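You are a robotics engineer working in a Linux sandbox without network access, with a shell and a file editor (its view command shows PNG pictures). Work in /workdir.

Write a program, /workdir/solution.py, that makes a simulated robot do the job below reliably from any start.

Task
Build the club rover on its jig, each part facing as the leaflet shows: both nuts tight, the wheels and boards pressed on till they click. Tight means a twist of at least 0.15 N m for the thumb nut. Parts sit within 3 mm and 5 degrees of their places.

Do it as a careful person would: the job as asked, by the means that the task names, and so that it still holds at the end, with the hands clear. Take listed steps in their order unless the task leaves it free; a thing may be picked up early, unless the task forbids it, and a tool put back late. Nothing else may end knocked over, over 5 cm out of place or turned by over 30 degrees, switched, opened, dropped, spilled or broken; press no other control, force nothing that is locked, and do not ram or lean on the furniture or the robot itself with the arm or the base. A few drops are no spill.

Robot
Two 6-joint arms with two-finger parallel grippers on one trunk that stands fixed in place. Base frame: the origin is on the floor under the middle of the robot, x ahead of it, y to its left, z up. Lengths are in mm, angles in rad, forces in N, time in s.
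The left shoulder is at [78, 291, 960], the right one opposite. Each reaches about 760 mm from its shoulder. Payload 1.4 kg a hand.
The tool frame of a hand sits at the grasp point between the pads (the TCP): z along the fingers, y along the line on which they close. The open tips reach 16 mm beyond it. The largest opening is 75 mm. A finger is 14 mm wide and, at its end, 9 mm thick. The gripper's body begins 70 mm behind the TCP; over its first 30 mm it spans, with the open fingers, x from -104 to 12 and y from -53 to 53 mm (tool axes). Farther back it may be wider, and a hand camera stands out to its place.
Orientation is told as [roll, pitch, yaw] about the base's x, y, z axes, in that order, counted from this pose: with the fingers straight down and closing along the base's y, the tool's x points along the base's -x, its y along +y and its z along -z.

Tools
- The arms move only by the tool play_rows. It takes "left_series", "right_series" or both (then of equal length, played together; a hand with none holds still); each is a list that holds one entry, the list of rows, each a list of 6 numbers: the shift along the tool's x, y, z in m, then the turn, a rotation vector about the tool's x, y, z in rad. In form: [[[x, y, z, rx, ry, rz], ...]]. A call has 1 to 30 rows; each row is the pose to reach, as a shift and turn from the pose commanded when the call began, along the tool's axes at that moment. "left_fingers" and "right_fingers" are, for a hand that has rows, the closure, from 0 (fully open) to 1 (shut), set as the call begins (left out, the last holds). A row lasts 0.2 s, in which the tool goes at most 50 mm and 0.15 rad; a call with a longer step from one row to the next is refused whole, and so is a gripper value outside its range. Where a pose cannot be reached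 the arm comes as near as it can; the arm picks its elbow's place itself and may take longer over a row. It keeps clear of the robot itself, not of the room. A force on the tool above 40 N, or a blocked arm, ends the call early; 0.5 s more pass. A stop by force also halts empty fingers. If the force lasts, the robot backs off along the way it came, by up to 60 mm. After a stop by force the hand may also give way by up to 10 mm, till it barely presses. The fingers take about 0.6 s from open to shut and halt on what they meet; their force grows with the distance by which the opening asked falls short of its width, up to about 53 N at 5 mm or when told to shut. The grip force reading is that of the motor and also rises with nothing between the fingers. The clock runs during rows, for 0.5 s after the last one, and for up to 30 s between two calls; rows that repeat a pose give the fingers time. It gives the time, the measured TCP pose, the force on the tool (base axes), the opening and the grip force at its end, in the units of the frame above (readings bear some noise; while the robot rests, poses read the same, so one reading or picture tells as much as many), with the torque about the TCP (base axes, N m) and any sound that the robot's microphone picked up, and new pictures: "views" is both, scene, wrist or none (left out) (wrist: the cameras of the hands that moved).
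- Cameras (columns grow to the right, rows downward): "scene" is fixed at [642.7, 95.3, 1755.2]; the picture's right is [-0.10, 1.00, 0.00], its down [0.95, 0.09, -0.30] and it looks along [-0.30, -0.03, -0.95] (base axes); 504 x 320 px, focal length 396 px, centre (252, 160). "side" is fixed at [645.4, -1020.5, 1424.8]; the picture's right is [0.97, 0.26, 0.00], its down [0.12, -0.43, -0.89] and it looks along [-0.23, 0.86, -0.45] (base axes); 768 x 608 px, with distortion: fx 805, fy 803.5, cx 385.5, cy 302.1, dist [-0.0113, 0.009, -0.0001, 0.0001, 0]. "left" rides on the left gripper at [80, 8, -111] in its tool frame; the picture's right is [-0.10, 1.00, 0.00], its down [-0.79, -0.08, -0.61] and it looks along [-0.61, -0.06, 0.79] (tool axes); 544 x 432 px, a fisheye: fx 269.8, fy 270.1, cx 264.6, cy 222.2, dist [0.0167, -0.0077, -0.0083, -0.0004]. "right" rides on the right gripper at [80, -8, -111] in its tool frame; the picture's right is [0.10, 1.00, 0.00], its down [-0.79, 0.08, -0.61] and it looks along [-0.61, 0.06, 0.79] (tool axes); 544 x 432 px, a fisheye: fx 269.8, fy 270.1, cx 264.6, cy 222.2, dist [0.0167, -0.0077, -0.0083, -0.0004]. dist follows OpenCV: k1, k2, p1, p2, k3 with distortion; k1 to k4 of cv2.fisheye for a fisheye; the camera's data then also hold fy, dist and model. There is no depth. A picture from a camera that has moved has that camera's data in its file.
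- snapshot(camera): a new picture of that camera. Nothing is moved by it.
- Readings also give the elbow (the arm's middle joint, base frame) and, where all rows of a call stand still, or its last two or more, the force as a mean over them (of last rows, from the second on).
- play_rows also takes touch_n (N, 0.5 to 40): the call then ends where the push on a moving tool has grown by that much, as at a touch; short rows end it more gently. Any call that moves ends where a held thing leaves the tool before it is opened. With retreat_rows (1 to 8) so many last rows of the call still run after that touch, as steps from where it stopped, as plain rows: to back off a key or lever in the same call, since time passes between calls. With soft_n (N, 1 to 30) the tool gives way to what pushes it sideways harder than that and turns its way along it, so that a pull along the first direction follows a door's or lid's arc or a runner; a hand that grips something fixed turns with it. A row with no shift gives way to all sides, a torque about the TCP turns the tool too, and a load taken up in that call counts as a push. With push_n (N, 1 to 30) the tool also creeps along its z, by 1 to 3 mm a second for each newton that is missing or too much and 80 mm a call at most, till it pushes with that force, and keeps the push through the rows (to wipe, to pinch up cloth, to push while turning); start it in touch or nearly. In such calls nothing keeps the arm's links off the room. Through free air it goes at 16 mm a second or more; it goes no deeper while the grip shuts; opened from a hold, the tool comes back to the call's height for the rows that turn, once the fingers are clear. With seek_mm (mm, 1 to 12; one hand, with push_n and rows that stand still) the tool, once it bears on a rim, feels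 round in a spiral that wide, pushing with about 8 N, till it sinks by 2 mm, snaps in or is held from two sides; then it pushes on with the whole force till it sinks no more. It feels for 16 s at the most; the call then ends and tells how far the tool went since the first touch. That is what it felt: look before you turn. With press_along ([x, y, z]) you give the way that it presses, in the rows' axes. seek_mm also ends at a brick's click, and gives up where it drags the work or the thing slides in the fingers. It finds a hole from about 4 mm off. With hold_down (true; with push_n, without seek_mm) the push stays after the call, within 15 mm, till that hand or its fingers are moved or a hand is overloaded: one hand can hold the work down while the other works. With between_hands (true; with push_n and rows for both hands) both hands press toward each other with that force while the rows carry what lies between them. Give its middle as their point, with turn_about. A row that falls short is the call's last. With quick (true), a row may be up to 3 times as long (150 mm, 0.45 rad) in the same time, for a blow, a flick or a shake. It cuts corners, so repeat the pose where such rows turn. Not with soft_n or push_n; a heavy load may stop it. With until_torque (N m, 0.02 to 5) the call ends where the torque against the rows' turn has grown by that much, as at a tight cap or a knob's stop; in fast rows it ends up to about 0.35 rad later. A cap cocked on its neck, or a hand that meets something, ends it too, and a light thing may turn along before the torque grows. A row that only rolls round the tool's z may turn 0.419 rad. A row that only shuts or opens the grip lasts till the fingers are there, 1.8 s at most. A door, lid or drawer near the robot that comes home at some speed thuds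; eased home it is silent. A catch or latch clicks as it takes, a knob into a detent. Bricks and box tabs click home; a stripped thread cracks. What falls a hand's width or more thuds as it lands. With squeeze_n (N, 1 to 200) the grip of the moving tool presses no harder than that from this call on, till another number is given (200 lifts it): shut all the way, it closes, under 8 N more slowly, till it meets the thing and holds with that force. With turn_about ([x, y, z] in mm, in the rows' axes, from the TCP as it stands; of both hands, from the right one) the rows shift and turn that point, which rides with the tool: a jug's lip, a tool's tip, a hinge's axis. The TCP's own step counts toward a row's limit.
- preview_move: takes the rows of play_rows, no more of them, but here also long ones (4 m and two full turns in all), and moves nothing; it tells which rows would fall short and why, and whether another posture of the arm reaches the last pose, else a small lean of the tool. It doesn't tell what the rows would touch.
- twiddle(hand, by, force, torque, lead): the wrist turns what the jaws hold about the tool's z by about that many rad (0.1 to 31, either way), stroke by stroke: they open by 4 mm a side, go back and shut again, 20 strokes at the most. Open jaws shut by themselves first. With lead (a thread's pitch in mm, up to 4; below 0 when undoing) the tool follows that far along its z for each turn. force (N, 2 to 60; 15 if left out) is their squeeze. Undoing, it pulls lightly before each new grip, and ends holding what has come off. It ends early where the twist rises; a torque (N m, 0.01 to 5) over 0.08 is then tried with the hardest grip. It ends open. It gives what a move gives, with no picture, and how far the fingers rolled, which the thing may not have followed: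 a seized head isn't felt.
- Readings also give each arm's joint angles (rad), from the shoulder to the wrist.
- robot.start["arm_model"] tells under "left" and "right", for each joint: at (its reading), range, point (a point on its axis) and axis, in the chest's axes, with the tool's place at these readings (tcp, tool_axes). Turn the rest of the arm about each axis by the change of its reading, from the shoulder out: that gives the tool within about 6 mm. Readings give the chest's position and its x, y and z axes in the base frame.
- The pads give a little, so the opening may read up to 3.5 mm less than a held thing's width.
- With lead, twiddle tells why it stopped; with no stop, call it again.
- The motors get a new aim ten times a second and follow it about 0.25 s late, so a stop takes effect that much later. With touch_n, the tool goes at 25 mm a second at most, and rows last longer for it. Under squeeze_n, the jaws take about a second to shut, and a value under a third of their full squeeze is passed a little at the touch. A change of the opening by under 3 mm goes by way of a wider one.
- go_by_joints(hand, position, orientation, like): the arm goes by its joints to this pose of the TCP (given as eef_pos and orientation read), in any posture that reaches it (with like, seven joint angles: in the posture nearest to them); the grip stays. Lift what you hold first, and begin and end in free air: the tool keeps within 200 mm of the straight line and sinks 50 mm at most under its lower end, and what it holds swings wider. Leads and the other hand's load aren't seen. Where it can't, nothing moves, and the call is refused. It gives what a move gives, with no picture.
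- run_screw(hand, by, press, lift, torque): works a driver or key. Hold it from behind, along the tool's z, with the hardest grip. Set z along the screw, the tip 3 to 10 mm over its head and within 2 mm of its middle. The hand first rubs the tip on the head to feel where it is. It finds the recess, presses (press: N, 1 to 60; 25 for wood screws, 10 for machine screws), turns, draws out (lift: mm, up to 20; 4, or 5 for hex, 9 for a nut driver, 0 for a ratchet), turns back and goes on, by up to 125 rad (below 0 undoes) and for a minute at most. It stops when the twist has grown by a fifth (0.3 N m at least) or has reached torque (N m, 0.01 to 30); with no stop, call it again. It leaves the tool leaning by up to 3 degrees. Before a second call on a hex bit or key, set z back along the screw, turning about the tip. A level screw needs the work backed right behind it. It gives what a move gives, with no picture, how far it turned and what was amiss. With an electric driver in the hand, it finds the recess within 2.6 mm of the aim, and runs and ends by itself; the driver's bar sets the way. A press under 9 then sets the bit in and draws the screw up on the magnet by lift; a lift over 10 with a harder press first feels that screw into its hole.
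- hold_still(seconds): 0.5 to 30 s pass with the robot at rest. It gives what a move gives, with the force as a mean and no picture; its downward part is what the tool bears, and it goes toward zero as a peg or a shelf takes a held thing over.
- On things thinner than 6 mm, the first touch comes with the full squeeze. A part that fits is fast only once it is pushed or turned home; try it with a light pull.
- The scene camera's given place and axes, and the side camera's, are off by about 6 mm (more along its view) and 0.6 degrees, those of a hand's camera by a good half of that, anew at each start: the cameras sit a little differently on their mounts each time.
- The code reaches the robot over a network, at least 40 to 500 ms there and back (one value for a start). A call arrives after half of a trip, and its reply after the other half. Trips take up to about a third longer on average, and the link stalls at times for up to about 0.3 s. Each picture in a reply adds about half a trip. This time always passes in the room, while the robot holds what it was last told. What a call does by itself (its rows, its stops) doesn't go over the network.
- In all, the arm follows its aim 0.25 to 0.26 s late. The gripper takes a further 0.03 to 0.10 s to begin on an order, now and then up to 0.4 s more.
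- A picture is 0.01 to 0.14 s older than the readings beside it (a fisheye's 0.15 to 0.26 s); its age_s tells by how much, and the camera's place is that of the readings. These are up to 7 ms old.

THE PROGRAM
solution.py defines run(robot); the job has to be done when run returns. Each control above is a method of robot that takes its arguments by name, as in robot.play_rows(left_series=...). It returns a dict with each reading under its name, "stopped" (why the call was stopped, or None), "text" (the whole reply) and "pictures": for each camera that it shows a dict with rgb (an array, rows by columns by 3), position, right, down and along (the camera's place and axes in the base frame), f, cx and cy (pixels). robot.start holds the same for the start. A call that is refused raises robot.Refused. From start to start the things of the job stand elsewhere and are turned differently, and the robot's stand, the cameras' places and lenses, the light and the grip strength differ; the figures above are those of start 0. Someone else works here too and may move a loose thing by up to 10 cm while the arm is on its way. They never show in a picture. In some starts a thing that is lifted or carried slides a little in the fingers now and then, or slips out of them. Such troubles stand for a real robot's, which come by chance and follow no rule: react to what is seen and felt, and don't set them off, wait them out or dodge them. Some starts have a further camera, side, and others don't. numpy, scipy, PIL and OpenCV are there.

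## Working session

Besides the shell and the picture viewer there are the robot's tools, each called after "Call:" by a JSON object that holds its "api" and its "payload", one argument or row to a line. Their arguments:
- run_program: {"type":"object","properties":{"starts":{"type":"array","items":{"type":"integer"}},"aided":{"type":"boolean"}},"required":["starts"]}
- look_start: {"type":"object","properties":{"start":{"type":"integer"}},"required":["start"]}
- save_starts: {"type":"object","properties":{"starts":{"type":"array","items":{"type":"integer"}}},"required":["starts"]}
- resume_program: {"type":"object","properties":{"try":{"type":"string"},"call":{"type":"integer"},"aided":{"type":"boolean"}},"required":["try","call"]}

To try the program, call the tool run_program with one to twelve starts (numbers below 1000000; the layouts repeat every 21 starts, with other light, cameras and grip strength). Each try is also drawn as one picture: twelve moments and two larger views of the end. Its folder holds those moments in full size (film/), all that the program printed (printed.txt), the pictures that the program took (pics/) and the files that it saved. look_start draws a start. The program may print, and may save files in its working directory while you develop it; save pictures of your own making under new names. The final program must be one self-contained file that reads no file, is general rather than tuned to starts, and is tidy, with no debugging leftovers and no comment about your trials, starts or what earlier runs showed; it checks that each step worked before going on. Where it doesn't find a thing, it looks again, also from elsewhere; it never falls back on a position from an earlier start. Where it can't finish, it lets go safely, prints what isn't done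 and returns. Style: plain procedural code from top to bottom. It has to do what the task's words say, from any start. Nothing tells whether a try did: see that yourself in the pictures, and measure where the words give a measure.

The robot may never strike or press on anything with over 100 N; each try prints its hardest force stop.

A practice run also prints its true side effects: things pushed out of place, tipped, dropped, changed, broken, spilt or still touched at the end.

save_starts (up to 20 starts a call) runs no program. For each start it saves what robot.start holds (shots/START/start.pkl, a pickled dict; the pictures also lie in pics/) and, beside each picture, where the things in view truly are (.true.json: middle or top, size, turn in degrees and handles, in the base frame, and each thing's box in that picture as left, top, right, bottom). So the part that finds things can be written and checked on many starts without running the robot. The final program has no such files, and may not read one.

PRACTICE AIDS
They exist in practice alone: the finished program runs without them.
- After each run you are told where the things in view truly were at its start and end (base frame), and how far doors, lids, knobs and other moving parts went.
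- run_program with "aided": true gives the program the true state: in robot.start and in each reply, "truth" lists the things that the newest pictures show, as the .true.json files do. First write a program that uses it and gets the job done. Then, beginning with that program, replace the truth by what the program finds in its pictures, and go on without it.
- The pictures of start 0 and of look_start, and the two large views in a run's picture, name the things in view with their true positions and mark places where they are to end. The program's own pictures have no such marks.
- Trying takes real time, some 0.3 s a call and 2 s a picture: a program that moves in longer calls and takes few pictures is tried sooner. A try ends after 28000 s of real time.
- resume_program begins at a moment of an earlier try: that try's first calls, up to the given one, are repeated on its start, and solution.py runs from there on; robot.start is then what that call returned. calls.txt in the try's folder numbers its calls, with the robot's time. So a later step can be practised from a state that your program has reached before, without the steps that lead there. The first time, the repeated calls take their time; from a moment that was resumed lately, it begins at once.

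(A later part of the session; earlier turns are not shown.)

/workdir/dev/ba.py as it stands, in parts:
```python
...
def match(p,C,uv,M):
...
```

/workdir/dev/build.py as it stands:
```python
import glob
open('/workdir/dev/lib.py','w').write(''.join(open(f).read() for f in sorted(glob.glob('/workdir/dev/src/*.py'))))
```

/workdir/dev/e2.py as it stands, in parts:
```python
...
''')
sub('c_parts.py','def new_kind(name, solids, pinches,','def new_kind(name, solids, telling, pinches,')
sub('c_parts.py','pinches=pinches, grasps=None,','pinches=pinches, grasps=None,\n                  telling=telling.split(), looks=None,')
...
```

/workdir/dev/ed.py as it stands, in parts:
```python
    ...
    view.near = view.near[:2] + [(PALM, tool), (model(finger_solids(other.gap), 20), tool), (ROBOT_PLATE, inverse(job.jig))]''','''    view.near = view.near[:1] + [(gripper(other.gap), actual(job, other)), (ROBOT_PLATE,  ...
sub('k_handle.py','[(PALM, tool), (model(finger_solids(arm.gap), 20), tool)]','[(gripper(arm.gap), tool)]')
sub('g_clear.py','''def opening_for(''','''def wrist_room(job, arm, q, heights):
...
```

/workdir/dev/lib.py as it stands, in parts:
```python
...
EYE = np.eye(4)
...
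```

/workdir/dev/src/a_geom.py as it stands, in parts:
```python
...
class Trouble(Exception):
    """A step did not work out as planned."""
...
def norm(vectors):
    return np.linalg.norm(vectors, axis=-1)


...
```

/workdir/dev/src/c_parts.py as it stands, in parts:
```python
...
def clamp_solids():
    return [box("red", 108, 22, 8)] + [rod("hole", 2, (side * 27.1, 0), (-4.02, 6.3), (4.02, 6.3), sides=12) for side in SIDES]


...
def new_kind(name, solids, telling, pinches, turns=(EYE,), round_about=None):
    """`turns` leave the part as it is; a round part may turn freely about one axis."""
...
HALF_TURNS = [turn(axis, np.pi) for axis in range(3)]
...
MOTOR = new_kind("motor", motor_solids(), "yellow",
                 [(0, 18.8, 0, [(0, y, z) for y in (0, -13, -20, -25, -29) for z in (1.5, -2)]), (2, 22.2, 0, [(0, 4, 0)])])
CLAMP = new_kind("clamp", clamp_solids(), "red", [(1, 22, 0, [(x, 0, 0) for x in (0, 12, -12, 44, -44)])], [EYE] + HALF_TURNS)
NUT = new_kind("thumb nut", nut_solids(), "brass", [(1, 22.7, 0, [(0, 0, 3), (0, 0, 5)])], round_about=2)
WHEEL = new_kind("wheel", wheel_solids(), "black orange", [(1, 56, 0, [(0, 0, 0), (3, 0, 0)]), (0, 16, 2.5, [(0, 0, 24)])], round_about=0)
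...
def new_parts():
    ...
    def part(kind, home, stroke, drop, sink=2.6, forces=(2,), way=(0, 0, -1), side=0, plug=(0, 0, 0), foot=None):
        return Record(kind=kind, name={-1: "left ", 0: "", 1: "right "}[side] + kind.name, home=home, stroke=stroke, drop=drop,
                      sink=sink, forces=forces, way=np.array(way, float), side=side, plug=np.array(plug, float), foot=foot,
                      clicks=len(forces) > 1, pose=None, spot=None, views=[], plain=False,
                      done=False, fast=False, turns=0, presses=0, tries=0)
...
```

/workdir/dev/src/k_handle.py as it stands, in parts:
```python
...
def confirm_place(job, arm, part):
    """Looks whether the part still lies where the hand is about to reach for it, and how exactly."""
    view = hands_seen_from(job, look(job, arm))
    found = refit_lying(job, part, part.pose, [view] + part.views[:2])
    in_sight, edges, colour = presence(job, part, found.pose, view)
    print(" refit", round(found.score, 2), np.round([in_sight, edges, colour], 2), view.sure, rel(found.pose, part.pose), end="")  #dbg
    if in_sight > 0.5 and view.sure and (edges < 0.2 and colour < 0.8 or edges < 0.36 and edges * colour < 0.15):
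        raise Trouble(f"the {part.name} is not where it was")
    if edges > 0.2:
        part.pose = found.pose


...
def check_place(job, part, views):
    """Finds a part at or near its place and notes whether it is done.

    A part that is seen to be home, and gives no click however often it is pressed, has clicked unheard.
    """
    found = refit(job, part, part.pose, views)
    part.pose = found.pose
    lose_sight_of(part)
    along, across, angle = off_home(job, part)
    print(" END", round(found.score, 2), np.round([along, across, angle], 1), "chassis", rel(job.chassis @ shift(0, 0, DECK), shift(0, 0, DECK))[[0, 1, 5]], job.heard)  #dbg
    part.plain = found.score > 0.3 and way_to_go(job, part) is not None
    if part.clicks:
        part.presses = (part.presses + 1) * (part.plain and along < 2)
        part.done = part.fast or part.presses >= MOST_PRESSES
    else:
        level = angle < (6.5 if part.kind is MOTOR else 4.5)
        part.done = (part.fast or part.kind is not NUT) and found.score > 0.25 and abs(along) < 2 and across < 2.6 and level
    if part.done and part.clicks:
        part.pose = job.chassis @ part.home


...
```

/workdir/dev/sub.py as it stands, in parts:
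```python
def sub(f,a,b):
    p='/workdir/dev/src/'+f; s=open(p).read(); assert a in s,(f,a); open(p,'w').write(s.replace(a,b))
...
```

View /workdir/v/a.png

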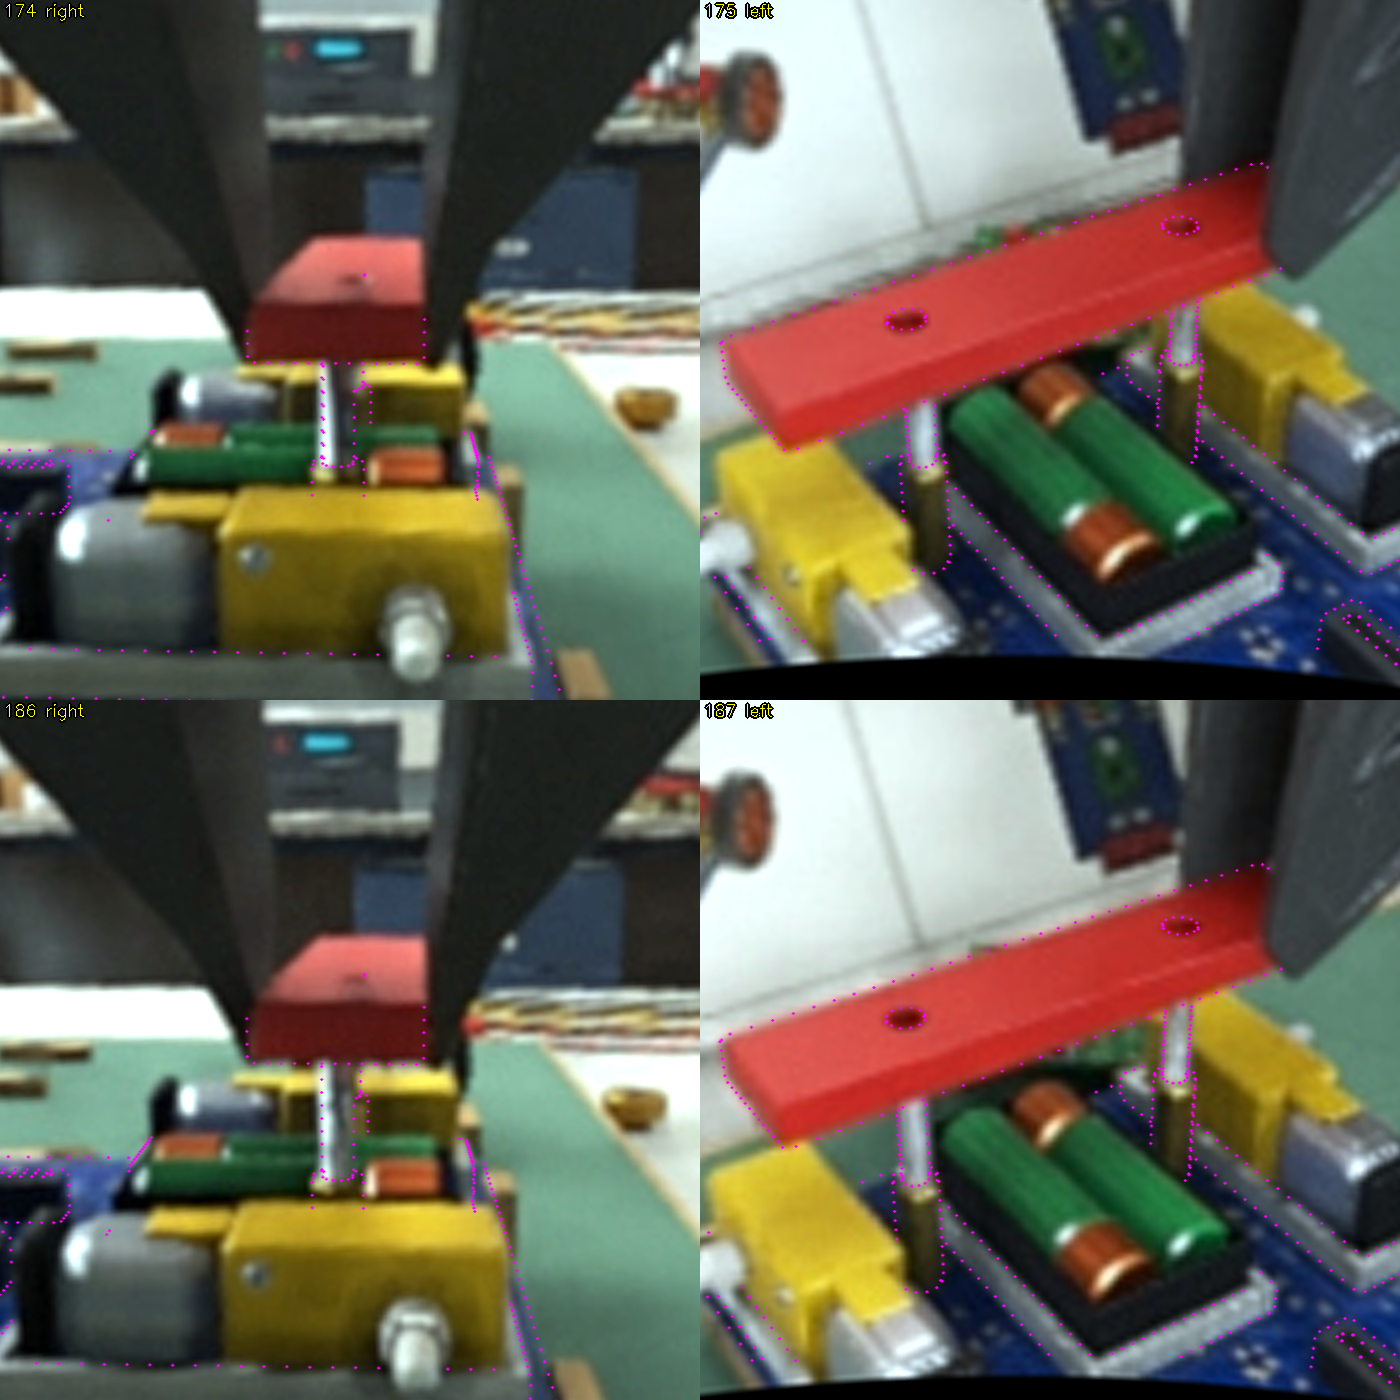

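```bash
cd /workdir/dev; cat > st2.py <<'E'
import glob,re,sys,collections
rows=collections.defaultdict(list)
for f in sorted(glob.glob('/workdir/runs/0[4-9][0-9]_*/log.txt')):
    run=f.split('/')[-2]
    if int(run[:3])<int(sys.argv[1]): continue
    L=open(f).read().split('\n'); cur=None
    for l in L:
        if l.startswith('## over to') and cur: cur['g']='over '+l.split()[3]+' '+' '.join(l.split()[-2:]); continue
        if l.startswith('##'):
            m=re.match(r'## (.*?) (left|right) ([\d.]+) (c. t\S+) (c. t\S+|LOOSE|LIFT)',l)
            cur=None
            if m: cur=dict(run=run,hand=m[2][0],g=m[3]+' '+m[5],n=0,end=''); rows[re.sub('left |right ','',m[1])].append(cur)
        elif cur:
            if l.startswith('  hover'): cur['n']+=1
            if l.startswith(' END') or 'END' in l: cur['end']='ok'
            if 'trying again' in l: cur['end']='X'
for k,v in rows.items():
    v=[r for r in v if r['n']]
    print(k,len(v),collections.Counter(r['n'] for r in v).most_common())
    if k in sys.argv[2:]: 
        for r in v: print('   ',r['run'],r['hand'],r['g'],r['n'],r['end'])
    else:
        for r in v:
            if r['n']>2: print('   ',r['run'],r['hand'],r['g'],r['n'],r['end'])
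E
python3 st2.py 44 clamp
```

```text
battery holder 23 [(1, 20), (3, 2), (2, 1)]
    053_start266 l 32.0 cX t30@90 3 ok
    053_start269 l 32.0 cX t45@90 3 ok
motor 51 [(1, 47), (2, 3), (3, 1)]
    051_start258 r 18.8 cX t0@128 3 ok
clamp 22 [(1, 18), (2, 2), (3, 1), (8, 1)]
    045_start231 l 22 cY t6@141 1 ok
    045_start234 l over 22 cY t15@179 1 ok
    046_start237 l over 22 cY t5@180 1 ok
    046_start246 l 22 cY t30@1 2 ok
    047_start257 r 22 cY t40@180 1 ok
    047_start261 l 22 cY t25@8 1 ok
    047_start265 l 22 cY t25@9 1 ok
    047_start272 l 22 cY t20@0 3 ok
    051_start254 l 22 cY t45@4 1 ok
    051_start258 l over 22 cY t35@-180 1 ok
    051_start260 l 22 cY t45@4 1 ok
    051_start262 l 22 cY t46@8 2 ok
    053_start266 l 22 cY t25@9 1 ok
    053_start269 r 22 cY t45@180 1 ok
    053_start277 l 22 cY t13@38 1 ok
    053_start279 l over 22 cY t15@179 1 ok
    055_start274 l 22 cY t0@56 1 ok
    055_start278 r 22 cY t40@180 1 ok
    055_start284 l 22 cY t45@4 1 ok
    055_start289 r 22 cY t40@176 1 ok
    055_start291 l 22 cY t45@4 1 ok
    055_start353 r 22 cY t45@179 8 X
thumb nut 43 [(1, 36), (2, 4), (4, 2), (7, 1)]
    047_start265 l 22.7 cX t25@75 4 ok
    055_start274 l 22.7 cX t15@75 7 X
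    055_start291 r 22.7 cX t30@105 4 ok
wheel 48 [(1, 38), (2, 4), (8, 4), (3, 2)]
    046_start237 r 56 cY t21@-136 8 X
    046_start237 r 56 cY t29@-151 3 ok
    046_start246 r 56 cZ t45@90 8 X
    047_start272 l 56 cY t25@-35 8 X
    047_start272 l 56 cY t33@-25 3 ok
    055_start274 r 56 cY t45@180 8 X
controller 22 [(1, 16), (2, 3), (3, 2), (4, 1)]
    046_start237 l 52.0 cY t15@180 3 ok
    047_start272 l 43.9 cX t15@92 4 ok
    055_start274 l 43.9 cX t0@-8 3 ok
line sensor 23 [(1, 16), (2, 3), (8, 2), (5, 1), (4, 1)]
    045_start234 r 28.7 cY t5@179 8 X
    046_start237 l 28.7 cY t0@119 5 ok
    047_start265 r 28.7 cY t15@180 8 ok
    055_start291 r 28.7 cY t5@179 4 ok
sonar 23 [(1, 13), (2, 8), (3, 1), (8, 1)]
    046_start237 r over 13.4 cY t40@-180 3 ok
    051_start258 r over 13.4 cY t5@1 8 X
```

```bash
cd /workdir; grep -n -B2 -A2 "not where" runs/055_*/log.txt | cut -c1-220 | sed 's/runs\/055_start//' ; cat dev/src/i_search.py
```

```text
284/log.txt-86- closely controller [ 122. -101.  762.] [0.59 2.51 4.74]
284/log.txt-87-## controller right 43.9 cY t15@150 cX t15@90 1.4 t 1150.2
284/log.txt:88: refit 0.47 [1.   0.23 0.13] True [ 0. -0. -0.  0.  0.  0.]the controller is not where it was; trying again
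284/log.txt-89- closely controller [ 123. -102.  762.] [0.44 1.29 4.53]
284/log.txt-90-## controller right 43.9 cY t20@150 cX t20@90 1.6 t 1166.4
284/log.txt:91: refit 0.39 [ 1.    0.31 -0.52] True [ 0.   0.1 -0.1 -0.  -0.  -0. ]the controller is not where it was; trying again
284/log.txt-92- closely controller [ 123. -102.  762.] [0.45 1.23 5.4 ]
284/log.txt-93-## controller right 43.9 cY t20@150 cX t20@90 1.4 t 1182.3
284/log.txt:94: refit 0.39 [ 1.    0.27 -0.34] True [ 0.1  0.1 -0.1 -0.   0.  -0.1]the controller is not where it was; trying again
284/log.txt-95- closely controller [ 123. -102.  762.] [0.44 1.2  4.57]
284/log.txt-96-## controller right 43.9 cY t25@150 cX t25@90 2.0 t 1197.8
--
291/log.txt-19-CKPT 2 75 t 196.2
291/log.txt-20-## right motor right 18.8 cX t30@90 cX t30@90 2.3 t 196.2
291/log.txt:21: refit 0.4 [ 0.98  0.   -2.  ] True [-0.  -0.1  0.2 -0.   0.  -0.2]the right motor is not where it was; trying again
291/log.txt-22- closely right motor [157. -75. 761.] [ 0.07 -0.48  0.  ]
291/log.txt-23- closely right motor [ 92.   1. 761.] [0.49 2.43 1.38]
--
353/log.txt-162- closely sonar [107. -98. 758.] [0.51 2.92 1.88]
353/log.txt-163-## sonar right 21.0 cX t45@-120 cY t54@-167 6.9 t 1731.6
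353/log.txt:164: refit 0.38 [1.   0.17 0.54] True [-0.1  0.1 -0.  -0.   0.   0.3]the sonar is not where it was; trying again
353/log.txt-165- closely sonar [110. -97. 757.] [0.43 2.37 1.85]
353/log.txt-166-## sonar right 21.0 cX t45@-120 cY t54@177 7.0 t 1763.4
353/log.txt:167: refit 0.33 [1.   0.18 0.41] True [-0.   0.1 -0.  -0.   0.   0.3]the sonar is not where it was; trying again
353/log.txt-168- closely sonar [110. -97. 758.] [0.43 2.4  1.92]
353/log.txt-169-## sonar right 21.0 cX t45@-120 cY t54@177 6.8 t 1794.2
353/log.txt:170: refit 0.33 [1.   0.15 0.57] True [-0.   0.1 -0.  -0.   0.   0.4]the sonar is not where it was; trying again
353/log.txt-171- closely sonar [110. -97. 757.] [0.42 2.27 1.88]
353/log.txt-172-## sonar right 21.0 cX t45@-120 cY t54@177 7.9 t 1823.9
353/log.txt:173: refit 0.32 [1.   0.16 0.89] True [-0.   0.1  0.  -0.   0.   0.3]the sonar is not where it was; trying again
353/log.txt-174- closely sonar [110. -97. 758.] [0.44 2.37 1.93]
353/log.txt-175-## sonar left 21.0 cX t0@31 cX t55@29 7.4 t 1854.2


# ---------------------------------------------------------------- searching the bench

SIGHTS = unit(np.array([np.cos(np.arange(200) * 2.39996), np.sin(np.arange(200) * 2.39996), np.tan(np.arcsin(np.linspace(-0.995, 0.995, 200)))]).T)
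TONE_CORNER, TONE_STEP, TONE_CELLS, STRAY_SHARE = np.array([-6, -6, 9.2]), 0.2, (72, 56, 29), 1e-5
GLOSS = {"green": 1, "maroon": 1, "teal": 1, "blue": 1, "cell": 0.6, "copper": 0.5, "red": 0.3, "yellow": 0.3, "orange": 0.2, "black": 0.15}
UNKNOWN = model([box("paper", 470, (192, 560), (TABLE, TABLE + 0.1)), box("paper", (-700, -395), (70, 560), (TABLE, TABLE + 0.1)),
                 box("paper", (405, 700), (75, 560), (MAT, MAT + 0.1))], 50)


def view_of(job, target, earlier=()):
    """A close picture of a point, if possible from another side than the earlier ones. None if no hand can get one."""
    options = []
    for arm in job.arms.values():
        q, sights, fars = viewpoints(job, arm, target, (170, 200, 240, 290, 350, 430))
        cost = fars / 110 + 2 * np.maximum(sights[:, 2] + 0.65, 0) + 0.25 * norm(q - arm.q)
        for view in earlier:
            cost += 6 * np.maximum(sights @ unit(target - view.pose[:3, 3]) - 0.7, 0)
        options += [(cost[index], arm, q[index]) for index in np.argsort(cost)[:24:4]]
    for _, arm, q in sorted(options, key=lambda option: option[0]):
        view = look_from(job, arm, q)
        if view is not None and view.sure:
            return view
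    return None


def survey(job, points):
    """Pictures from the hands that show each of these points well, and twice if that can be done."""
    options = []
    for arm in job.arms.values():
        q = np.concatenate([viewpoints(job, arm, point, (250, 310, 390, 480))[0] for point in points[::len(points) // 14 + 1]])
        options += [(arm, row) for row in q[::len(q) // 1500 + 1]]
    cameras = np.concatenate([true_tool(job, arm, np.reshape([q for a, q in options if a is arm], (-1, 6))) @ mount_pose(arm)
                              for arm in job.arms.values()])
    local = carry(inverse(cameras), points)
    across, down = np.arctan2(local[..., 0], local[..., 2]), np.arctan2(local[..., 1], np.hypot(local[..., 0], local[..., 2]))
    steep = np.minimum((cameras[:, None, 2, 3] - MAT) / norm(local) / 0.7, 1)
    worth = (np.hypot(across, down) < 0.82) * (down < -0.15) * (down > -0.62) * steep * np.minimum(330 / norm(local), 1) ** 2
    wanted, chosen, views = np.ones(len(points)), [], []
    while len(chosen) < 14 and (worth @ wanted).max() > 0.016 * len(points) + 0.5:
        best = (worth @ wanted).argmax()
        chosen.append(options[best])
        wanted *= 1 - 0.75 * worth[best]
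        worth *= np.minimum(norm(cameras[:, :3, 3] - cameras[best, :3, 3]) / 120, 1)[:, None]
    while chosen:
        arm, q = chosen.pop(np.argmin([norm(q - arm.q) + 100 * (arm.hand == "right") for arm, q in chosen]))
        views.append(look_from(job, arm, q))
    return [view for view in views if view is not None and view.sure]


def bench_points(middle=(0, 0), radius=1000):
    """Points just above the bench, where a loose part may lie."""
    points = np.mgrid[-420:421:30, -190:171:30, MAT + 10:MAT + 11].reshape(3, -1).T
    return points[norm(points[:, :2] - middle[:2]) < radius]


def find_leaflet(job, views):
    """Finds where the leaflet stands by the pictures on it, which are darker than the paper round them."""
    middles = np.array([(-153, 222), (-50, 215), (50, 132), (168, 142), (-140, 45), (-28, 52), (128, 50)])
    ring = turn(2, np.arange(10) * np.pi / 5)[:, :2, 0]
    flat = (middles[:, None] + np.array([16, 46])[:, None, None, None] * ring).reshape(-1, 2)
    points = carry(shift(0, 0, TABLE) @ turn(0, np.radians(59.5)), np.c_[flat, np.zeros(len(flat))])
    poses = np.array([shift(x, y, 0) @ turn(2, np.radians(yaw)) for x in range(-120, 121, 5) for y in range(160, 206, 5) for yaw in range(-12, 13, 2)])
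    total = np.zeros(len(poses))
    for view in views:
        pixels = project(view, carry(inverse(view.pose) @ poses, points))
        inner, outer = np.split(np.where(in_picture(view, pixels), np.log(sample(view.image, pixels).sum(-1) + 60), np.nan), 2, 1)
        total += np.nan_to_num(np.clip(outer - inner, -0.6, 0.6)).mean(1)
    print("leaflet", poses[total.argmax()][:2, 3], round(np.degrees(poses[total.argmax()][1, 0])), total.max().round(2), np.median(total).round(2))  #dbg
    if total.max() > 0.5 + max(np.median(total), 0):
        job.leaflet = [poses[total.argmax()]]


def tone_cells(tones):
    cells = np.clip((tones - TONE_CORNER) / TONE_STEP, 0, np.array(TONE_CELLS) - 1).astype(int)
    return np.ravel_multi_index(np.moveaxis(cells, -1, 0), TONE_CELLS)


@lru_cache(None)
def tone_shares():
    """How often each paint shows in each cell of tones under changing light, shade and gloss. The last row: anything at all."""
    random, count, shares = np.random.default_rng(0), 20000, []
    for name, (*colour, spread) in PAINTS.items():
        light = np.exp(random.normal(0, 0.13 * spread ** 2, count)) * np.minimum(random.uniform(0.3, 2.2, count), 1)
        gloss = GLOSS.get(name, 0.02) * 260 * random.random(count) ** 6
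        cells = tone_cells(tone(np.minimum(np.outer(light, colour) + gloss[:, None], 255)))
        counts = np.bincount(cells, minlength=np.prod(TONE_CELLS)).reshape(TONE_CELLS) / count
        shares.append(sum(share * gaussian_filter(counts, width / TONE_STEP) for share, width in ((0.7, 0.2), (0.3, 0.5))).ravel())
    return np.float32(shares + [np.mean(shares, 0) + 2 * STRAY_SHARE])


def backdrop(job, view, ways, others):
    """Along a 2-D array of rays: the cells of the picture's tones, how well known things explain them, and how far these are."""
    pixels = project(view, ways)
    cells = tone_cells(tone(sample(view.image, pixels)))
    depth, paint, thing, _ = cast([(UNKNOWN, EYE), (job.setting, EYE)] + others + view.near, view.pose, ways.reshape(-1, 3))
    depth, paint = np.where(thing == 0, 1e4, depth).reshape(cells.shape), np.where(thing == 0, -1, paint).reshape(cells.shape)
    explained = np.max([cv2.dilate(np.uint8(paint == index), np.ones((3, 3))) * tone_shares()[index, cells] for index in np.unique(paint)], 0)
    return cells, explained, np.where(in_picture(view, pixels), depth, 0)


def evidence(cells, explained, paint):
    """Log of the odds that pixels show a paint rather than what is known to be there."""
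    return np.clip(np.log((tone_shares()[paint, cells] + STRAY_SHARE) / (explained + STRAY_SHARE)), -2, 3)


def cluttered(points):
    """Whether points lie among the tools and leads beside the mat."""
    return (np.abs(points[..., 0]) > 410) & (points[..., 1] > 55)


def likely_spots(job, kind, views, others, count):
    """Points just above the bench where the pictures show most of a part's telling colours."""
    grid = np.moveaxis(np.mgrid[-480:481:4, -196:241:4], 0, -1)
    floor = floor_map(job, job.parts)[grid[..., 1] - MAP_CORNER[1], grid[..., 0] - MAP_CORNER[0]]
    points = np.dstack([grid, np.minimum(floor, DECK) + 10])
    total, weights = 0, 0.3
    for view in views:
        local = carry(inverse(view.pose), points)
        cells, explained, depth = backdrop(job, view, unit(local), others)
        weight = (depth > norm(local) - 15) * np.minimum(300 / norm(local), 1.5) ** 3
        odds = np.max([evidence(cells, explained + 0.5 * tone_shares()[-1, cells], PAINT_INDEX[paint]) for paint in kind.telling], 0)
        total, weights = total + weight * np.maximum(odds, 0) ** 2, weights + weight
    heat, spots = cv2.GaussianBlur(total / weights, (0, 0), kind.radius / 10) * np.where(cluttered(grid), 0.05, 1), []
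    job.heat = heat.copy()  #dbg
    while len(spots) < count and (not spots or heat.max() > 0.15 * spots[0][1]):
        spots.append((points[np.unravel_index(heat.argmax(), heat.shape)], heat.max()))
        heat[norm(grid - spots[-1][0][:2]) < 1.3 * kind.radius + 10] = 0
    return [spot for spot, _ in spots]


def appearances(kind):
    """For each direction of sight: evenly spread points on the part as it looks from there, their paints, and its area."""
    if kind.looks is None:
        points, paints, areas = [], [], []
        grid = np.mgrid[-1.3:1.3:44j, -1.3:1.3:44j, 60:61].reshape(3, -1).T
        for sight in SIGHTS:
            axes = Rotation.align_vectors([sight], [UP])[0].as_matrix()
            eye = pose_of(axes, kind.middle - 60 * kind.radius * sight)
            depth, paint, thing, _ = cast([(kind.shape, EYE)], eye, unit(grid))
            seen = np.flatnonzero(thing == 0)
            chosen = seen[(np.arange(110) * 0.618034 % 1 * len(seen)).astype(int)]
            points.append(carry(eye, unit(grid)[chosen] * depth[chosen, None]))
            paints.append(paint[chosen])
            areas.append(len(seen) * (kind.radius * 2.6 / 43) ** 2)
        kind.looks = np.float32(points), np.array(paints), np.array(areas)
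    return kind.looks


def patch_about(job, view, kind, spot, others):
    """The evidence for each of a part's paints round a spot, as a pinhole camera aimed there would see it: a pixel a mm."""
    toward = carry(inverse(view.pose), spot)
    far, half = norm(toward), int(1.3 * kind.radius + 25)
    aim = pose_of(Rotation.align_vectors([toward], [UP])[0].as_matrix(), (0, 0, 0))
    ways = np.moveaxis(np.mgrid[-half:half + 1, -half:half + 1], 0, -1)
    ways = unit(np.dstack([ways, np.full(ways.shape[:2], far)]))
    cells, explained, depth = backdrop(job, view, carry(aim, ways), others)
    odds = np.zeros((len(PAINTS),) + depth.shape, np.float32)
    for paint in {solid.paint for solid in kind.shape.solids}:
        odds[paint] = evidence(cells, explained, paint)
    middle = depth[half - 12:half + 13, half - 12:half + 13]
    return Record(view=view, pose=view.pose @ aim, far=far, half=half, odds=odds, depth=depth * ways[..., 2],
                  worth=(middle > far - 30).mean() / far)


def colour_score(kind, patches, poses):
    """The evidence for a part at each of these poses, as an area."""
    points, paints, areas = appearances(kind)
    total = 0
    for patch in patches:
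        local = np.float32(inverse(patch.pose) @ poses)
        look_ = (local[:, 2, :3] @ SIGHTS.T).argmax(1)
        seen = carry(local, points[look_])
        cells = np.clip(seen[..., :2] * (patch.far / seen[..., 2:]) + patch.half + 0.5, 0, 2 * patch.half).astype(np.int32)
        odds = patch.odds[paints[look_], cells[..., 0], cells[..., 1]] * (seen[..., 2] < patch.depth[cells[..., 0], cells[..., 1]] + 3)
        total = total + odds.mean(1) * areas[look_] * patch.worth
    return total / sum(patch.worth for patch in patches)


def differences(kind, pose, poses):
    """How far a part's outline would have to move from one pose to each of the others."""
    middles = norm(carry(poses, kind.middle[None])[:, 0] - carry(pose, kind.middle))
    cosines = (np.einsum("tij,nij->tn", (pose @ kind.turns)[:, :3, :3], poses[:, :3, :3]).max(0) - 1) / 2
    return middles + kind.radius * np.arccos(np.clip(cosines, -1, 1))


def distinct_best(kind, poses, scores, count, spacing):
    chosen, scores = [], scores.copy()
    while len(chosen) < count and scores.max() > -np.inf:
        chosen.append(scores.argmax())
        scores[differences(kind, poses[chosen[-1]], poses) < spacing * kind.radius] = -np.inf
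    return poses[chosen]


def search_pose(job, part, views, spot, others):
    """The pose near a spot in which a part explains the pictures best, with the fit's quality. None if the spot isn't seen."""
    kind, random = part.kind, np.random.default_rng(0)
    views = sorted(views, key=lambda view: norm(view.pose[:3, 3] - spot))
    views = [view for view in views if in_picture(view, project(view, carry(inverse(view.pose), spot)))][:6]
    patches = sorted((patch_about(job, view, kind, spot, others) for view in views), key=lambda patch: -patch.worth)[:4]
    patches = [patch for patch in patches if patch.worth > 1e-3]
    if not patches:
        return None
    lying = np.array([turn(2, yaw) @ rest.pose for rest in kind.rests for yaw in np.radians(np.arange(0, 360, 15))])
    poses = np.tile(EYE, (5000, 1, 1))
    poses[:, :3, :3] = Rotation.random(len(poses), random_state=1).as_matrix()
    poses[:2500, :3, :3] = lying[np.arange(2500) % len(lying), :3, :3]
    poses[:, :3, 3] = spot + random.normal(0, 2 + kind.radius / 6, (len(poses), 3)) - poses[:, :3, :3] @ kind.middle
    poses[:, 2, 3] -= clearance(floor_map(job, job.parts), poses, kind.shape.corners[::2])
    poses = distinct_best(kind, poses, colour_score(kind, patches, poses), 32, 0.5)
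    for size in np.geomspace(1, 0.15, 12):
        nudges = np.tile(EYE, (len(poses), int(900 / len(poses)), 1, 1))
        steps = random.normal(0, size, nudges[:, 1:].shape[:2] + (6,)) * (3, 3, 3, 0.16, 0.16, 0.16)
        nudges[:, 1:, :3, :3] = Rotation.from_rotvec(steps[..., 3:].reshape(-1, 3)).as_matrix().reshape(steps.shape[:2] + (3, 3))
        nudges[:, 1:, :3, 3] = steps[..., :3]
        tried = poses[:, None] @ shift(kind.middle) @ nudges @ shift(-kind.middle)
        scores = colour_score(kind, patches, tried.reshape(-1, 4, 4)).reshape(tried.shape[:2])
        poses = distinct_best(kind, tried[np.arange(len(tried)), scores.argmax(1)], scores.max(1), max(4, int(0.8 * len(tried))), 0.4)
    scene, fits = [(job.setting, EYE)] + others, []
    for pose in poses:
        found = fit_edges(kind.shape, pose, [patch.view for patch in patches], scene, (3, 3, 3, 0.15, 0.15, 0.15), (4, 2), shift(kind.middle))
        found.colour = colour_score(kind, patches, found.pose[None])[0] / appearances(kind)[2].mean()
        found.quality, found.views = found.score * max(found.colour, 0), [patch.view for patch in patches]
        fits.append(found)
    job.fits = fits  #dbg
    best = max(fits, key=lambda found: found.quality)
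    rivals = [found.quality for found in fits if differences(kind, best.pose, found.pose[None])[0] > 0.5 * kind.radius]
    best.lead = best.quality / max(rivals + [0.01])
    return best


def presence(job, part, pose, view):
    """How well one picture shows a part at a pose: the share of it that is in sight, of its outline that is found, and its colours' evidence."""
    kind = part.kind
    patch = patch_about(job, view, kind, carry(pose, kind.middle), known_parts(job, part))
    patch.worth = 1
    edges = fit_edges(kind.shape, pose, [view], surroundings(job, part), (0.5, 0.5, 0.5, 0.01, 0.01, 0.01), (2,), shift(kind.middle))
    colour = colour_score(kind, [patch], pose[None])[0]
    patch.odds[:] = 1
    in_sight = colour_score(kind, [patch], pose[None])[0]
    patch.depth[:] = np.inf
    return in_sight / colour_score(kind, [patch], pose[None])[0], edges.score, colour / (in_sight + 1)


def convincing(found):
    return found is not None and (found.score > 0.33 and found.colour > 0.6 or found.score > 0.43 and found.colour > 0.3)


def look_closely(job, part, spot, views):
    """Takes close pictures of a spot from several sides, until they show the part there or show that it isn't."""
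    close, found = [], None
    for count in range(4):
        close += [view for view in [view_of(job, spot, close)] if view is not None]
        if count:
            found = search_pose(job, part, close + views, spot, known_parts(job, part))
            print(" closely", part.name, spot.round(), found and np.round([found.score, found.colour, found.lead], 2))  #dbg
            if found is None or found.quality < 0.1 * count or (convincing(found) and found.lead > 1.15):
                break
            spot = carry(found.pose, part.kind.middle)
    return found


def note_place(job, part, found):
    part.pose = refit_lying(job, part, found.pose, found.views, (3, 2)).pose
    part.views, part.spot = found.views, carry(part.pose, part.kind.middle)
    part.plain = found.lead > 1.3 and found.quality > 0.55 and (part.kind in (WHEEL, CLAMP) or laid_flat(job, part, part.pose) is not None)


def find_part(job, part, views):
    """Looks for a part in these pictures, and has a closer look where they leave doubt. Tells whether it was found."""
    others, doubtful = known_parts(job, part), []
    for spot in likely_spots(job, part.kind, views, others, 3):
        found = search_pose(job, part, views, spot, others)
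        convincing(found) or print(" find", part.name, spot.round(), found and np.round([found.score, found.colour, found.lead], 2))  #dbg
        if convincing(found):
            note_place(job, part, found)
            return True
        doubtful.append(spot)
    for spot in doubtful:
        found = look_closely(job, part, spot, views)
        if convincing(found):
            note_place(job, part, found)
            return True
    return False


def find_parts(job, views):
    """Finds the parts that have no pose. Of two alike, the one that lies farther left is to go on the left."""
    for kind in (MOTOR, CLAMP, BATTERY, LINE_SENSOR, WHEEL, CONTROLLER, SONAR, NUT):
        missing = [part for part in job.parts if part.kind is kind and part.pose is None]
        if all([find_part(job, part, views) for part in missing]) and len(missing) == 2 and missing[0].spot[0] > missing[1].spot[0]:
            first, second = [{key: vars(part)[key] for key in ("pose", "views", "spot", "plain")} for part in missing]
            vars(missing[0]).update(second)
            vars(missing[1]).update(first)


def locate(job, part):
    """Makes sure of how a loose part lies. If it isn't where it was, it is sought round about, then on the whole bench."""
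    if part.pose is not None and part.plain:
        return
    for radius in (0, 140, 1000, 1000)[0 if part.spot is not None else 2:]:
        if radius:
            part.pose = None
            views = survey(job, bench_points(UP if part.spot is None else part.spot, radius))
            if not find_part(job, part, views):
                continue
        found = look_closely(job, part, part.spot, part.views)
        if convincing(found):
            return note_place(job, part, found)
    part.pose = None
    raise Trouble(f"the {part.name} is nowhere to be seen")


def lose_sight_of(part):
    """What was known about a part's pose no longer holds."""
    part.views, part.plain = [], False
    if part.pose is not None:
        part.spot = carry(part.pose, part.kind.middle)
```

```bash
cd /workdir; sed -n '/CKPT 5 /,/CKPT 9 /p' runs/055_start274/log.txt | cut -c1-250; grep -n -B3 -A3 "END.* 5\.[0-9]\]" runs/055_start291/log.txt | cut -c1-200
```

```text
CKPT 5 216 t 512.7
 closely right thumb nut [ -69. -116.  757.] [0.71 2.57 1.42]
## right thumb nut left 22.7 cX t15@58 cX t15@75 1.3 t 526.3
 refit 0.66 [1.   0.62 1.96] True [ 0.  -0.   0.1  0.  -0.  -0.2] close [ 1.  -0.   0.6]  gap 21.7 22.7
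 grip 0.34 80 [-0.9 -0.1 -1.5  0.1 -6.9 -0. ]
 watch 310 0.8 [-0.8  0.2 -0.5] grip 0.36 102 [-0.1 -0.1 -1.   0.1 -2.  -0. ]
  hover [ 1.   3.1 11.3  0.6  0.1 -0. ]  [-0.2  1.1  9.2]  [0.3 0.4 9.2]  [-0.8  0.8  8.9]  [-0.3  0.3  9.4]  [ 3.   4.1 11.5]  [-0.7  1.3  9.3]  False
 grip 0.44 121 [ 1.2  0.1  1.3  0.   7.7 -0. ]
  hover [-0.5 -0.4  7.4 -0.2  0.2  0. ]  [-0.6 -0.   4.9]  [ 0.5 -0.5  4.9]  [-1.8  0.4  4.9]  [ 0.2 -0.6  5.2]  [-1.7  0.5  4.5]  [-0.7 -0.1  5.2]  False
 grip 0.42 113 [-1.1  0.  -0.1 -0.  -7.1 -0. ]
  hover [-1.2  0.   8.9  0.1  0.1 -0.3]  [-1.1  0.9  8. ]  [0.8 0.4 8.1]  [-1.2  1.8  8.4]  [0.4 0.3 8.3]  [0.8 2.1 8.3]  [-1.1  0.8  8.7]  False
 grip 0.43 125 [ 0.8 -0.   0.6  0.1  6.7 -0.1]
  hover [-0.4 -1.7  7.8 -0.1 -0.1  0. ]  [-0.1 -0.6  5.5]  [-1.4  1.9  5.5]  [-0.6  1.6  5.6]  [0.5 0.5 5.6]  [0.8 3.  5.5]  [-0.4  2.8  6.1]  [-0.7  1.6  5.8]  [-1.3  0.1  5.9]  False
 grip 0.42 109 [-0.9 -0.1 -0.4  0.1 -5.9 -0. ]
  hover [ 1.   0.9  8.4 -0.  -0.  -0.2]  [1.  1.  7.8]  [0.5 0.9 7.6]  [-0.   0.8  7.1]  [1.6 0.1 7.5]  [0.2 2.3 7. ]  [-0.3  1.   7.3]  False
 grip 0.37 110 [-0.1 -0.   0.3  0.1 -1.4 -0. ]
  hover [-0.1 -0.   8.8 -0.1  0.1 -0. ]  [-1.1 -1.7  8.1]  [-0.1 -0.6  7.9]  [-0.6  0.   7.9]  [-0.2 -3.5  7.8]  [ 0.2 -0.   8. ]  [-1.7 -2.3  7.7]  False
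 grip 0.33 96 [ 1.   0.1 -1.3 -0.1  0.7  0.1]
  hover [-2.9 -0.2 11.1  0.1  0.1  0.1]  [0.1 3.9 7.5]  [1.  3.2 7.5]  [0.7 1.8 7.1]  [-1.1  2.9  7.1]  [1.5 0.7 6.9]a pose is out of the left arm's reach; trying again
 grip 0.77 82 [-0.5 -0.1  2.5  0.   7.7  0.1]
 closely right thumb nut [  70. -130.  757.] [0.69 2.67 1.35]
## right thumb nut left 22.7 cX t5@-55 cY t5@-12 1.3 t 735.4
 refit 0.69 [1.   0.73 2.36] True [-0.1  0.   0.   0.  -0.   0.7] close [-1.2 -0.7 -1.4]  gap 21.2 22.7
 grip 0.47 77 [ 0.6 -0.3  1.1  0.1  1.7 -0.1]
 watch 370 0.0 [-0.8  0.1 -0.5] grip 0.45 160 [-0.   0.3  0.8  0.2 -0.2 -0.1]
  hover [-0.4 -0.2  7.1 -0.  -0.3 -0. ]  [-1.   0.3  4.8]  [ 0.1 -0.1  4.9]  [-2.5  1.4  5.4]  [-0.   0.4  5.2]  [0.6 1.  5. ]  [-1.9  1.9  5.2]  False
 grip 0.41 157 [-0.7 -0.4 -0.   0.2 -0.5 -0.1]
  hover [-0.4 -0.4  8.7 -0.1  0.  -0.1]  [-0.2  0.8  3.4]  [ 0.6  0.4 -0.1]  True
  push 2.0 [-2.4  0.3 -1.8]
 END 0.55 [3.1 0.7 2.2] chassis [ 0.1 -0.1  0. ] []
## tighten left cX t20@119 144 t 795.4
 [138 0.06 g21.3 z0.4] [138 0.04 g21.6 z-1.0] [138 0.08 g21.2 z-0.8] [138 0.08 g21.6 z-0.6] [138 0.07 g21.2 z0.0] [138 0.09 g21.5 z0.0] [138 0.12 g21.3 z-2.3] [138 0.13 g21.2 z-0.3] [138 0.06 g21.5 z-0.7] [138 0.12 g21.1 z-0.1] [138 0.09 g21.7 z-0.3]
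 watch 370 0.1 [-0.8 -0.  -0.5] END 0.51 [-0.8  0.2  1.3] chassis [-0.1 -0.1  0.4] []
CKPT 6 437 t 1000.0
## left wheel left 56 cY t2@-79 cY t0@32 0.9 t 1000.0
 refit 0.77 [0.96 0.79 2.35] True [-0.6  0.6 -1.1  1.5 -0.  -0.4] close [-0.7  0.  -1.1]  gap 54.7 56
 grip 0.64 238 [-0.5 -0.3 -1.  -0.3  0.   0.2]
 watch 370 0.1 [-0.8  0.2 -0.5] grip 0.61 442 [-0.1  0.6  0.6 -0.2  0.2  0.1]
  hover [-10.1  -1.   -1.   -0.1  -0.   -0. ]  [-5.3  2.   2.2]  [-5.7  2.6  1.5]  [-1.   0.6 -0.6]  True
  push 2.0 [ 1.5  1.5 -0. ] >> 458 ['heard: snap']   push 3.5 [3.1 0.9 0.6] 1
 END 0.75 [0.5 0.7 1.5] chassis [ 0.2 -0.3 -0.3] [1]
CKPT 7 464 t 1037.8
## right wheel right 56 cY t45@-180 cY t45@180 1.8 t 1037.8
 refit 0.68 [0.9  0.62 2.03] True [ 0.1  0.2  0.1  1.9 -0.4  0.4] close [ 0.8  0.4 -0.1]  gap 53.8 56
 grip 0.57 194 [-2.8  0.1 -0.1 -0.6 -2.2 -0.3]
 watch 220 0.0 [ 0.4  0.2 -0.9] grip 0.64 438 [-0.1 -1.6  0.4  0.6  2.1  0.3]
  hover [10.   0.2  0.3  0.1 -0.  -0.1]  [ 4.1 -0.3 -0.2]  [ 5.  -0.6 -1. ]  [ 4.6 -0.4 -0.8]  [ 4.8 -0.1 -2.6]  [ 4.3 -0.2 -0.4]  [ 4.1 -3.9 -5.7]  False
 grip 0.6 398 [-0.1  1.8  0.  -0.4  0.5 -0.3]
  hover [ 9.4  0.5 -0.5  0.1 -0.2 -0.1]  [ 4.2 -0.6 -0.4]  [ 4.4 -0.2 -0.1]  [ 4.  -0.2 -0.2]  [ 4.4 -0.9 -2.3]  [ 4.3 -0.4 -1.8]  [ 4.5 -0.3  0.2]  [ 4.1 -4.6 -6.3]  False
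 grip 0.63 407 [ 0.1 -0.1 -0.3  0.  -0.4  0.2]
  hover [11.3 -0.6  1.1 -0.2  0.5 -0.1]  [ 4.3 -1.2  2.9]  [ 4.5 -0.8  2.6]  [ 4.7 -0.7  1.6]  [ 4.5 -1.2 -4. ]  [ 4.5 -1.1 -1.1]  [ 4.5 -1.  -0.2]  [ 4.8 -0.5  1.4]  [ 4.1 -2.7 -6.2]  False
 grip 0.62 396 [-0.  -0.1  0.2 -0.   0.2  0.1]
  hover [ 9.8  0.3 -0.1  0.1 -0.1 -0. ]  [4.1 0.9 0.6]  [ 4.2  0.6 -4. ]  [ 4.5  0.3 -2.3]  [ 4.4 -0.1 -2.7]  [ 4.4 -0.3 -1.4]  [ 4.5 -0.7  0.6]  [ 4.4  4.2 -6.1]  [ 4.3 -0.5 -4.3]  [ 4.7 -0.   1.1]  False
 grip 0.64 408 [ 0.1  0.  -0.3  0.  -0.3  0.1]
  hover [11.3  0.9 -1.  -0.4 -0.2 -0.2]  [4.6 2.4 0.7]  [ 4.7  1.3 -2.4]  [ 4.8  0.7 -2.2]  [ 4.5 -0.7 -1.1]  [4.9 1.4 0.7]  [ 4.5 -1.   0.3]  [ 4.8 -3.  -6.4]  False
 grip 0.64 394 [-0.2 -0.   0.3 -0.2  0.4  0.2]
  hover [10.3  0.1 -0.4 -0.1 -0.2  0.2]  [4.2 1.8 2.5]  [4.4 1.6 0.6]  [ 4.5 -2.6 -2.1]  [ 4.3 -1.8  0.5]  [ 4.2 -1.5  0.8]  [ 4.3 -1.3  0.8]  [ 4.8 -0.7  0.8]  [ 3.3 -2.2 -1. ]  False
 grip 0.63 409 [ 0.1  0.   0.  -0.2 -0.2  0.5]
  hover [11.  -0.7 -1.2  0.1 -0.2 -0.2]  [ 4.2 -0.7  2.3]  [ 4.6 -0.4  2.5]  [ 4.6 -0.3  2.3]  [ 4.6 -0.3  1.7]  [ 4.3 -2.8 -5.7]  [ 4.4 -2.3  1.4]  [ 5.2 -1.1  0.9]  [ 3.8 -1.9 -0.9]  False
 grip 0.64 400 [-0.1 -0.   0.1 -0.2  0.1 -0.1]
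  hover [ 9.8  0.4 -1.8 -0.1  0.1  0.1]  [ 4.6  2.4 -0.3]  [ 4.6 -0.4 -5.1]  [ 4.6 -0.1 -4.1]  [ 4.5 -0.8 -3. ]  [ 4.8 -0.8 -0.2]  [ 4.7  4.9 -6. ]  [ 4.6  0.7 -2.1]  [4.6 0.5 1.3]  [ 4.7 -3.6 -7. ]  False
the right wheel does not go in; trying again
 grip 0.59 196 [-0.3  0.1  0.1  0.1 -2.2  0.1]
 closely right wheel [ 160. -100.  778.] [0.75 1.63 1.86]
## right wheel left 56 cY t14@39 cY t18@55 1.0 t 1248.7
 refit 0.76 [1.   0.8  2.51] True [ 0.3 -0.   0.3 -0.  -0.  -0.3] close [0.6 0.2 0.6]  gap 54.3 56
 grip 0.64 197 [ 0.4 -0.3  0.8  0.6  1.  -0.2]
 watch 370 0.0 [-0.8  0.2 -0.5] grip 0.64 466 [-0.6  0.4 -0.4  0.1 -0.1  0.1]
  hover [ 9.8 -0.4 -0.6 -0.1 -0.1 -0.2]  [ 5.5 -0.8 -0.2]  [0.5 0.7 0.1]  True
  push 2.0 [-1.1  0.3  0.5] >> 618 ['heard: snap']   push 3.5 [-2.7  0.3  0.9] 1
 END 0.68 [-0.3  0.8  2.3] chassis [-0.6 -0.3  0.6] [1]
CKPT 8 624 t 1291.6
## controller right 43.9 cX t25@90 cY t25@150 5.4 t 1291.6
 refit 0.5 [1.   0.54 1.43] True [ 0. -0. -0. -0. -0. -0.] close [-1.3  1.4  2. ]  gap 43.2 43.9
 grip 0.5 189 [-2.8  0.2 -0.3 -0.6 -0.  -1. ]
 closely controller [  68. -129.  762.] [0.43 1.15 6.99]
## controller left 43.9 cY t0@180 cX t0@-8 1.1 t 1335.8
 refit 0.5 [1.   0.66 2.03] True [-0.  -0.2  0.1  0.  -0.  -0. ] close [ 1.   0.5 -0.2]  gap 42.7 43.9
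 grip 0.63 165 [ 1.1 -0.3 -1.1  0.1  0.5  0.1]
 watch 310 0.2 [-0.8 -0.  -0.5] grip 0.55 362 [-0.3 -0.2  1.1  0.3 -0.4  0. ]
  hover [-0.8  0.3  5.7 -0.1 -0.1  0.1]  [-0.5  0.2  3.5]  [0.  0.1 3.7]  [-2.3  1.   3.5]  [0.2 0.2 4.1]  [0.2 1.  3.8]  [-1.8  1.3  3.9]  False
 grip 0.54 361 [-0.3  0.  -0.2  0.3 -0.   0.2]
  hover [-0.4 -0.3  7.5 -0.2 -0.2  0.1]  [0.2 0.1 4.2]  [-0.7  0.3  4.1]  [-1.   0.4  3.9]  [ 0.7 -0.1  4.3]  [0.2 0.8 3.8]  [-0.8  1.6  4.2]  False
 grip 0.54 359 [-0.  0.  0.  0. -0. -0.]
  hover [-1.   0.7  7.9  0.1 -0.   0.1]  [-0.7  1.6  3.4]  [0.  0.8 3.9]  [-1.9  1.5  3.8]  [0.2 0.7 3.8]  [ 1.2  0.6 -0.5]  True
  push 2.0 [ 1.   1.1 -0.6]  push 4.0 [-0.5  1.2 -1.5]  push 7.0 [-1.   1.3 -2. ]  push 10.0 [-0.5  1.  -2.9]
 grip 0.57 328 [ 0.1 -0.  -0.1  0.3 -0.2  0.1]
 END 0.6 [1.6 0.6 0.9] chassis [-0.5 -0.1  0.5] []
## controller left 43.9 cX t5@78 cX t5@88 1.2 t 1429.3
 refit 0.66 [1.   0.66 2.35] True [-0.  -0.7  1.  -0.7  0.2 -0.2] close [ 0.3 -0.1  0.6]  gap 43.1 43.9
 >> 710 ['heard: snap']   push 2.0 [ 0.4  0.1 -1.5] 1
 END 0.65 [1.6 0.7 0.6] chassis [-0.3 -0.1  0.4] [1]
CKPT 9 715 t 1447.6
54- END 0.71 [4.2 0.3 1.6] chassis [-0.1 -0.1  0.4] []
55-## tighten left cX t50@114 120 t 510.4
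56- [114 0.07 g21.6 z1.3] [114 0.03 g21.2 z-4.1] [114 0.05 g21.5 z0.2] [114 0.13 g21.1 z-0.1] [114 0.07 g21.4 z-0.2] [114 0.11 g21.3 z0.3] [114 0.09 g21.8 z-0.6] [114 0.05 g21.4 z0.0] [114 0.05 g21.5 
57: watch 370 0.1 [-0.9  0.2 -0.3] END 0.53 [-0.4  0.9  5.2] chassis [-0.   0.   0.4] []
58-## tighten left cX t50@114 120 t 803.2
59- >> 287 ['stopped in row 4 (left hand): the torque grew by the amount asked; the commanded pose is now the measured one']  [9 -0.01 g21.1 z1.3 STOP] >> 292 ['stopped in row 4 (left hand): the torqu
60: watch 370 0.1 [-0.9  0.2 -0.3] END 0.54 [-1.1  0.3  5.5] chassis [-0.1  0.2  0.4] []
61-## tighten left cX t50@114 120 t 844.0
62- >> 306 ['stopped in row 5 (left hand): the torque grew by the amount asked; the commanded pose is now the measured one']  [15 -0.08 g21.3 z-1.6 STOP] >> 311 ['stopped in row 6 (left hand): the tor
63- END 0.48 [-0.2  0.5  2.6] chassis [-0.2  0.2  0.4] []
```

```bash
cd /workdir/dev; cat pl.py sub.py; python3 - <<'E'
from sub import *
sub('c_parts.py','''CLAMP = new_kind("clamp", clamp_solids(), "red", [(1, 22, 0, [(x, 0, 0) for x in (0, 12, -12, 44, -44)])], [EYE] + HALF_TURNS)''',
'''CLAMP = new_kind("clamp", clamp_solids(), "red",
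                 [(1, 22, cost, [(x, 0, z) for x in (0, 12, -12, 44, -44)]) for z, cost in ((0, 0), (2, 1), (4, 2))], [EYE] + HALF_TURNS)''')
sub('k_handle.py','''    if in_sight > 0.5 and view.sure and (edges < 0.2 and colour < 0.8 or edges < 0.36 and edges * colour < 0.15):
        raise Trouble(f"the {part.name} is not where it was")
''','''    missing = in_sight > 0.5 and view.sure and (edges < 0.2 and colour < 0.8 or edges < 0.36 and edges * colour < 0.15)
    found_again = part.missed_at is not None and norm(part.missed_at - part.spot) < 4 and edges > 0.08
    if missing and not found_again:
        part.missed_at = part.spot
        raise Trouble(f"the {part.name} is not where it was")
''')
sub('c_parts.py','pose=None, spot=None, views=[]','pose=None, spot=None, missed_at=None, views=[]')
sub('k_handle.py','level = angle < (6.5 if part.kind is MOTOR else 4.5)','level = angle < (8 if part.kind is NUT else 6.5 if part.kind is MOTOR else 4.5)')
E
python3 build.py
```

```text
from ex import *
import glob,time
RUN={int(d.split('start')[1])%21:d.split('/')[-1] for d in sorted(glob.glob('/workdir/runs/039_*')+glob.glob('/workdir/runs/040_*'))}
LEAF=pickle.load(open('/workdir/dev/leaf.pkl','rb'))
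def job_for(s):
    job=restore(None,RUN[s],'L') if s in RUN else restore(None,{2:'037_start2',7:'038_start7',12:'038_start12'}[s],'0')
    job.leaflet=LEAF.get(s,job.leaflet)
    for a in job.arms.values(): a.q=REST[a.hand].copy(); a.aim=tool_pose(a.hand,a.q)
    return job
def desc(m):
    if m is None: return 'NONE'

    if m.true: return f'{m.cost:.1f} LOOSE {m.arm.hand[0].upper()}{m.width:.0f}/{m.true.width:.0f} {show(m.start@m.grasp)} {apart(m.grasp,m.true.grasp)[1]:.0f}deg'
    o=f"{getattr(m,'cost',0):.1f} {m.arm.hand[0].upper()}{m.width:.0f} {show(m.start@m.grasp)}"
    if not hasattr(m,'goal'): return o+' LIFT'
    return o+f'>{show(m.goal@m.grasp)}'+(' OVER '+desc(m.taker) if getattr(m,'taker',None) else '' if m.final else ' LAY')
if __name__=='__main__':
  ks=eval(sys.argv[1])
  for s in eval(sys.argv[2]):
    job=job_for(s)
    for k,p in enumerate(job.parts):
        if k in ks and p.pose is not None:
            t=time.time(); m=plan_move(job,p) or plan_fetch(job,p)
            if m is None or m.cost>5 or len(ks)<4: print(s,k,p.name,desc(m),f'{time.time()-t:.0f}s',flush=True)
        p.pose=p.home
def sub(f,a,b):
    p='/workdir/dev/src/'+f; s=open(p).read(); assert a in s,(f,a); open(p,'w').write(s.replace(a,b))
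def cut(f,a,b,new):
    p='/workdir/dev/src/'+f; s=open(p).read(); i=s.index(a); j=s.index(b,i+1) if b else len(s); open(p,'w').write(s[:i]+new+s[j:])
```

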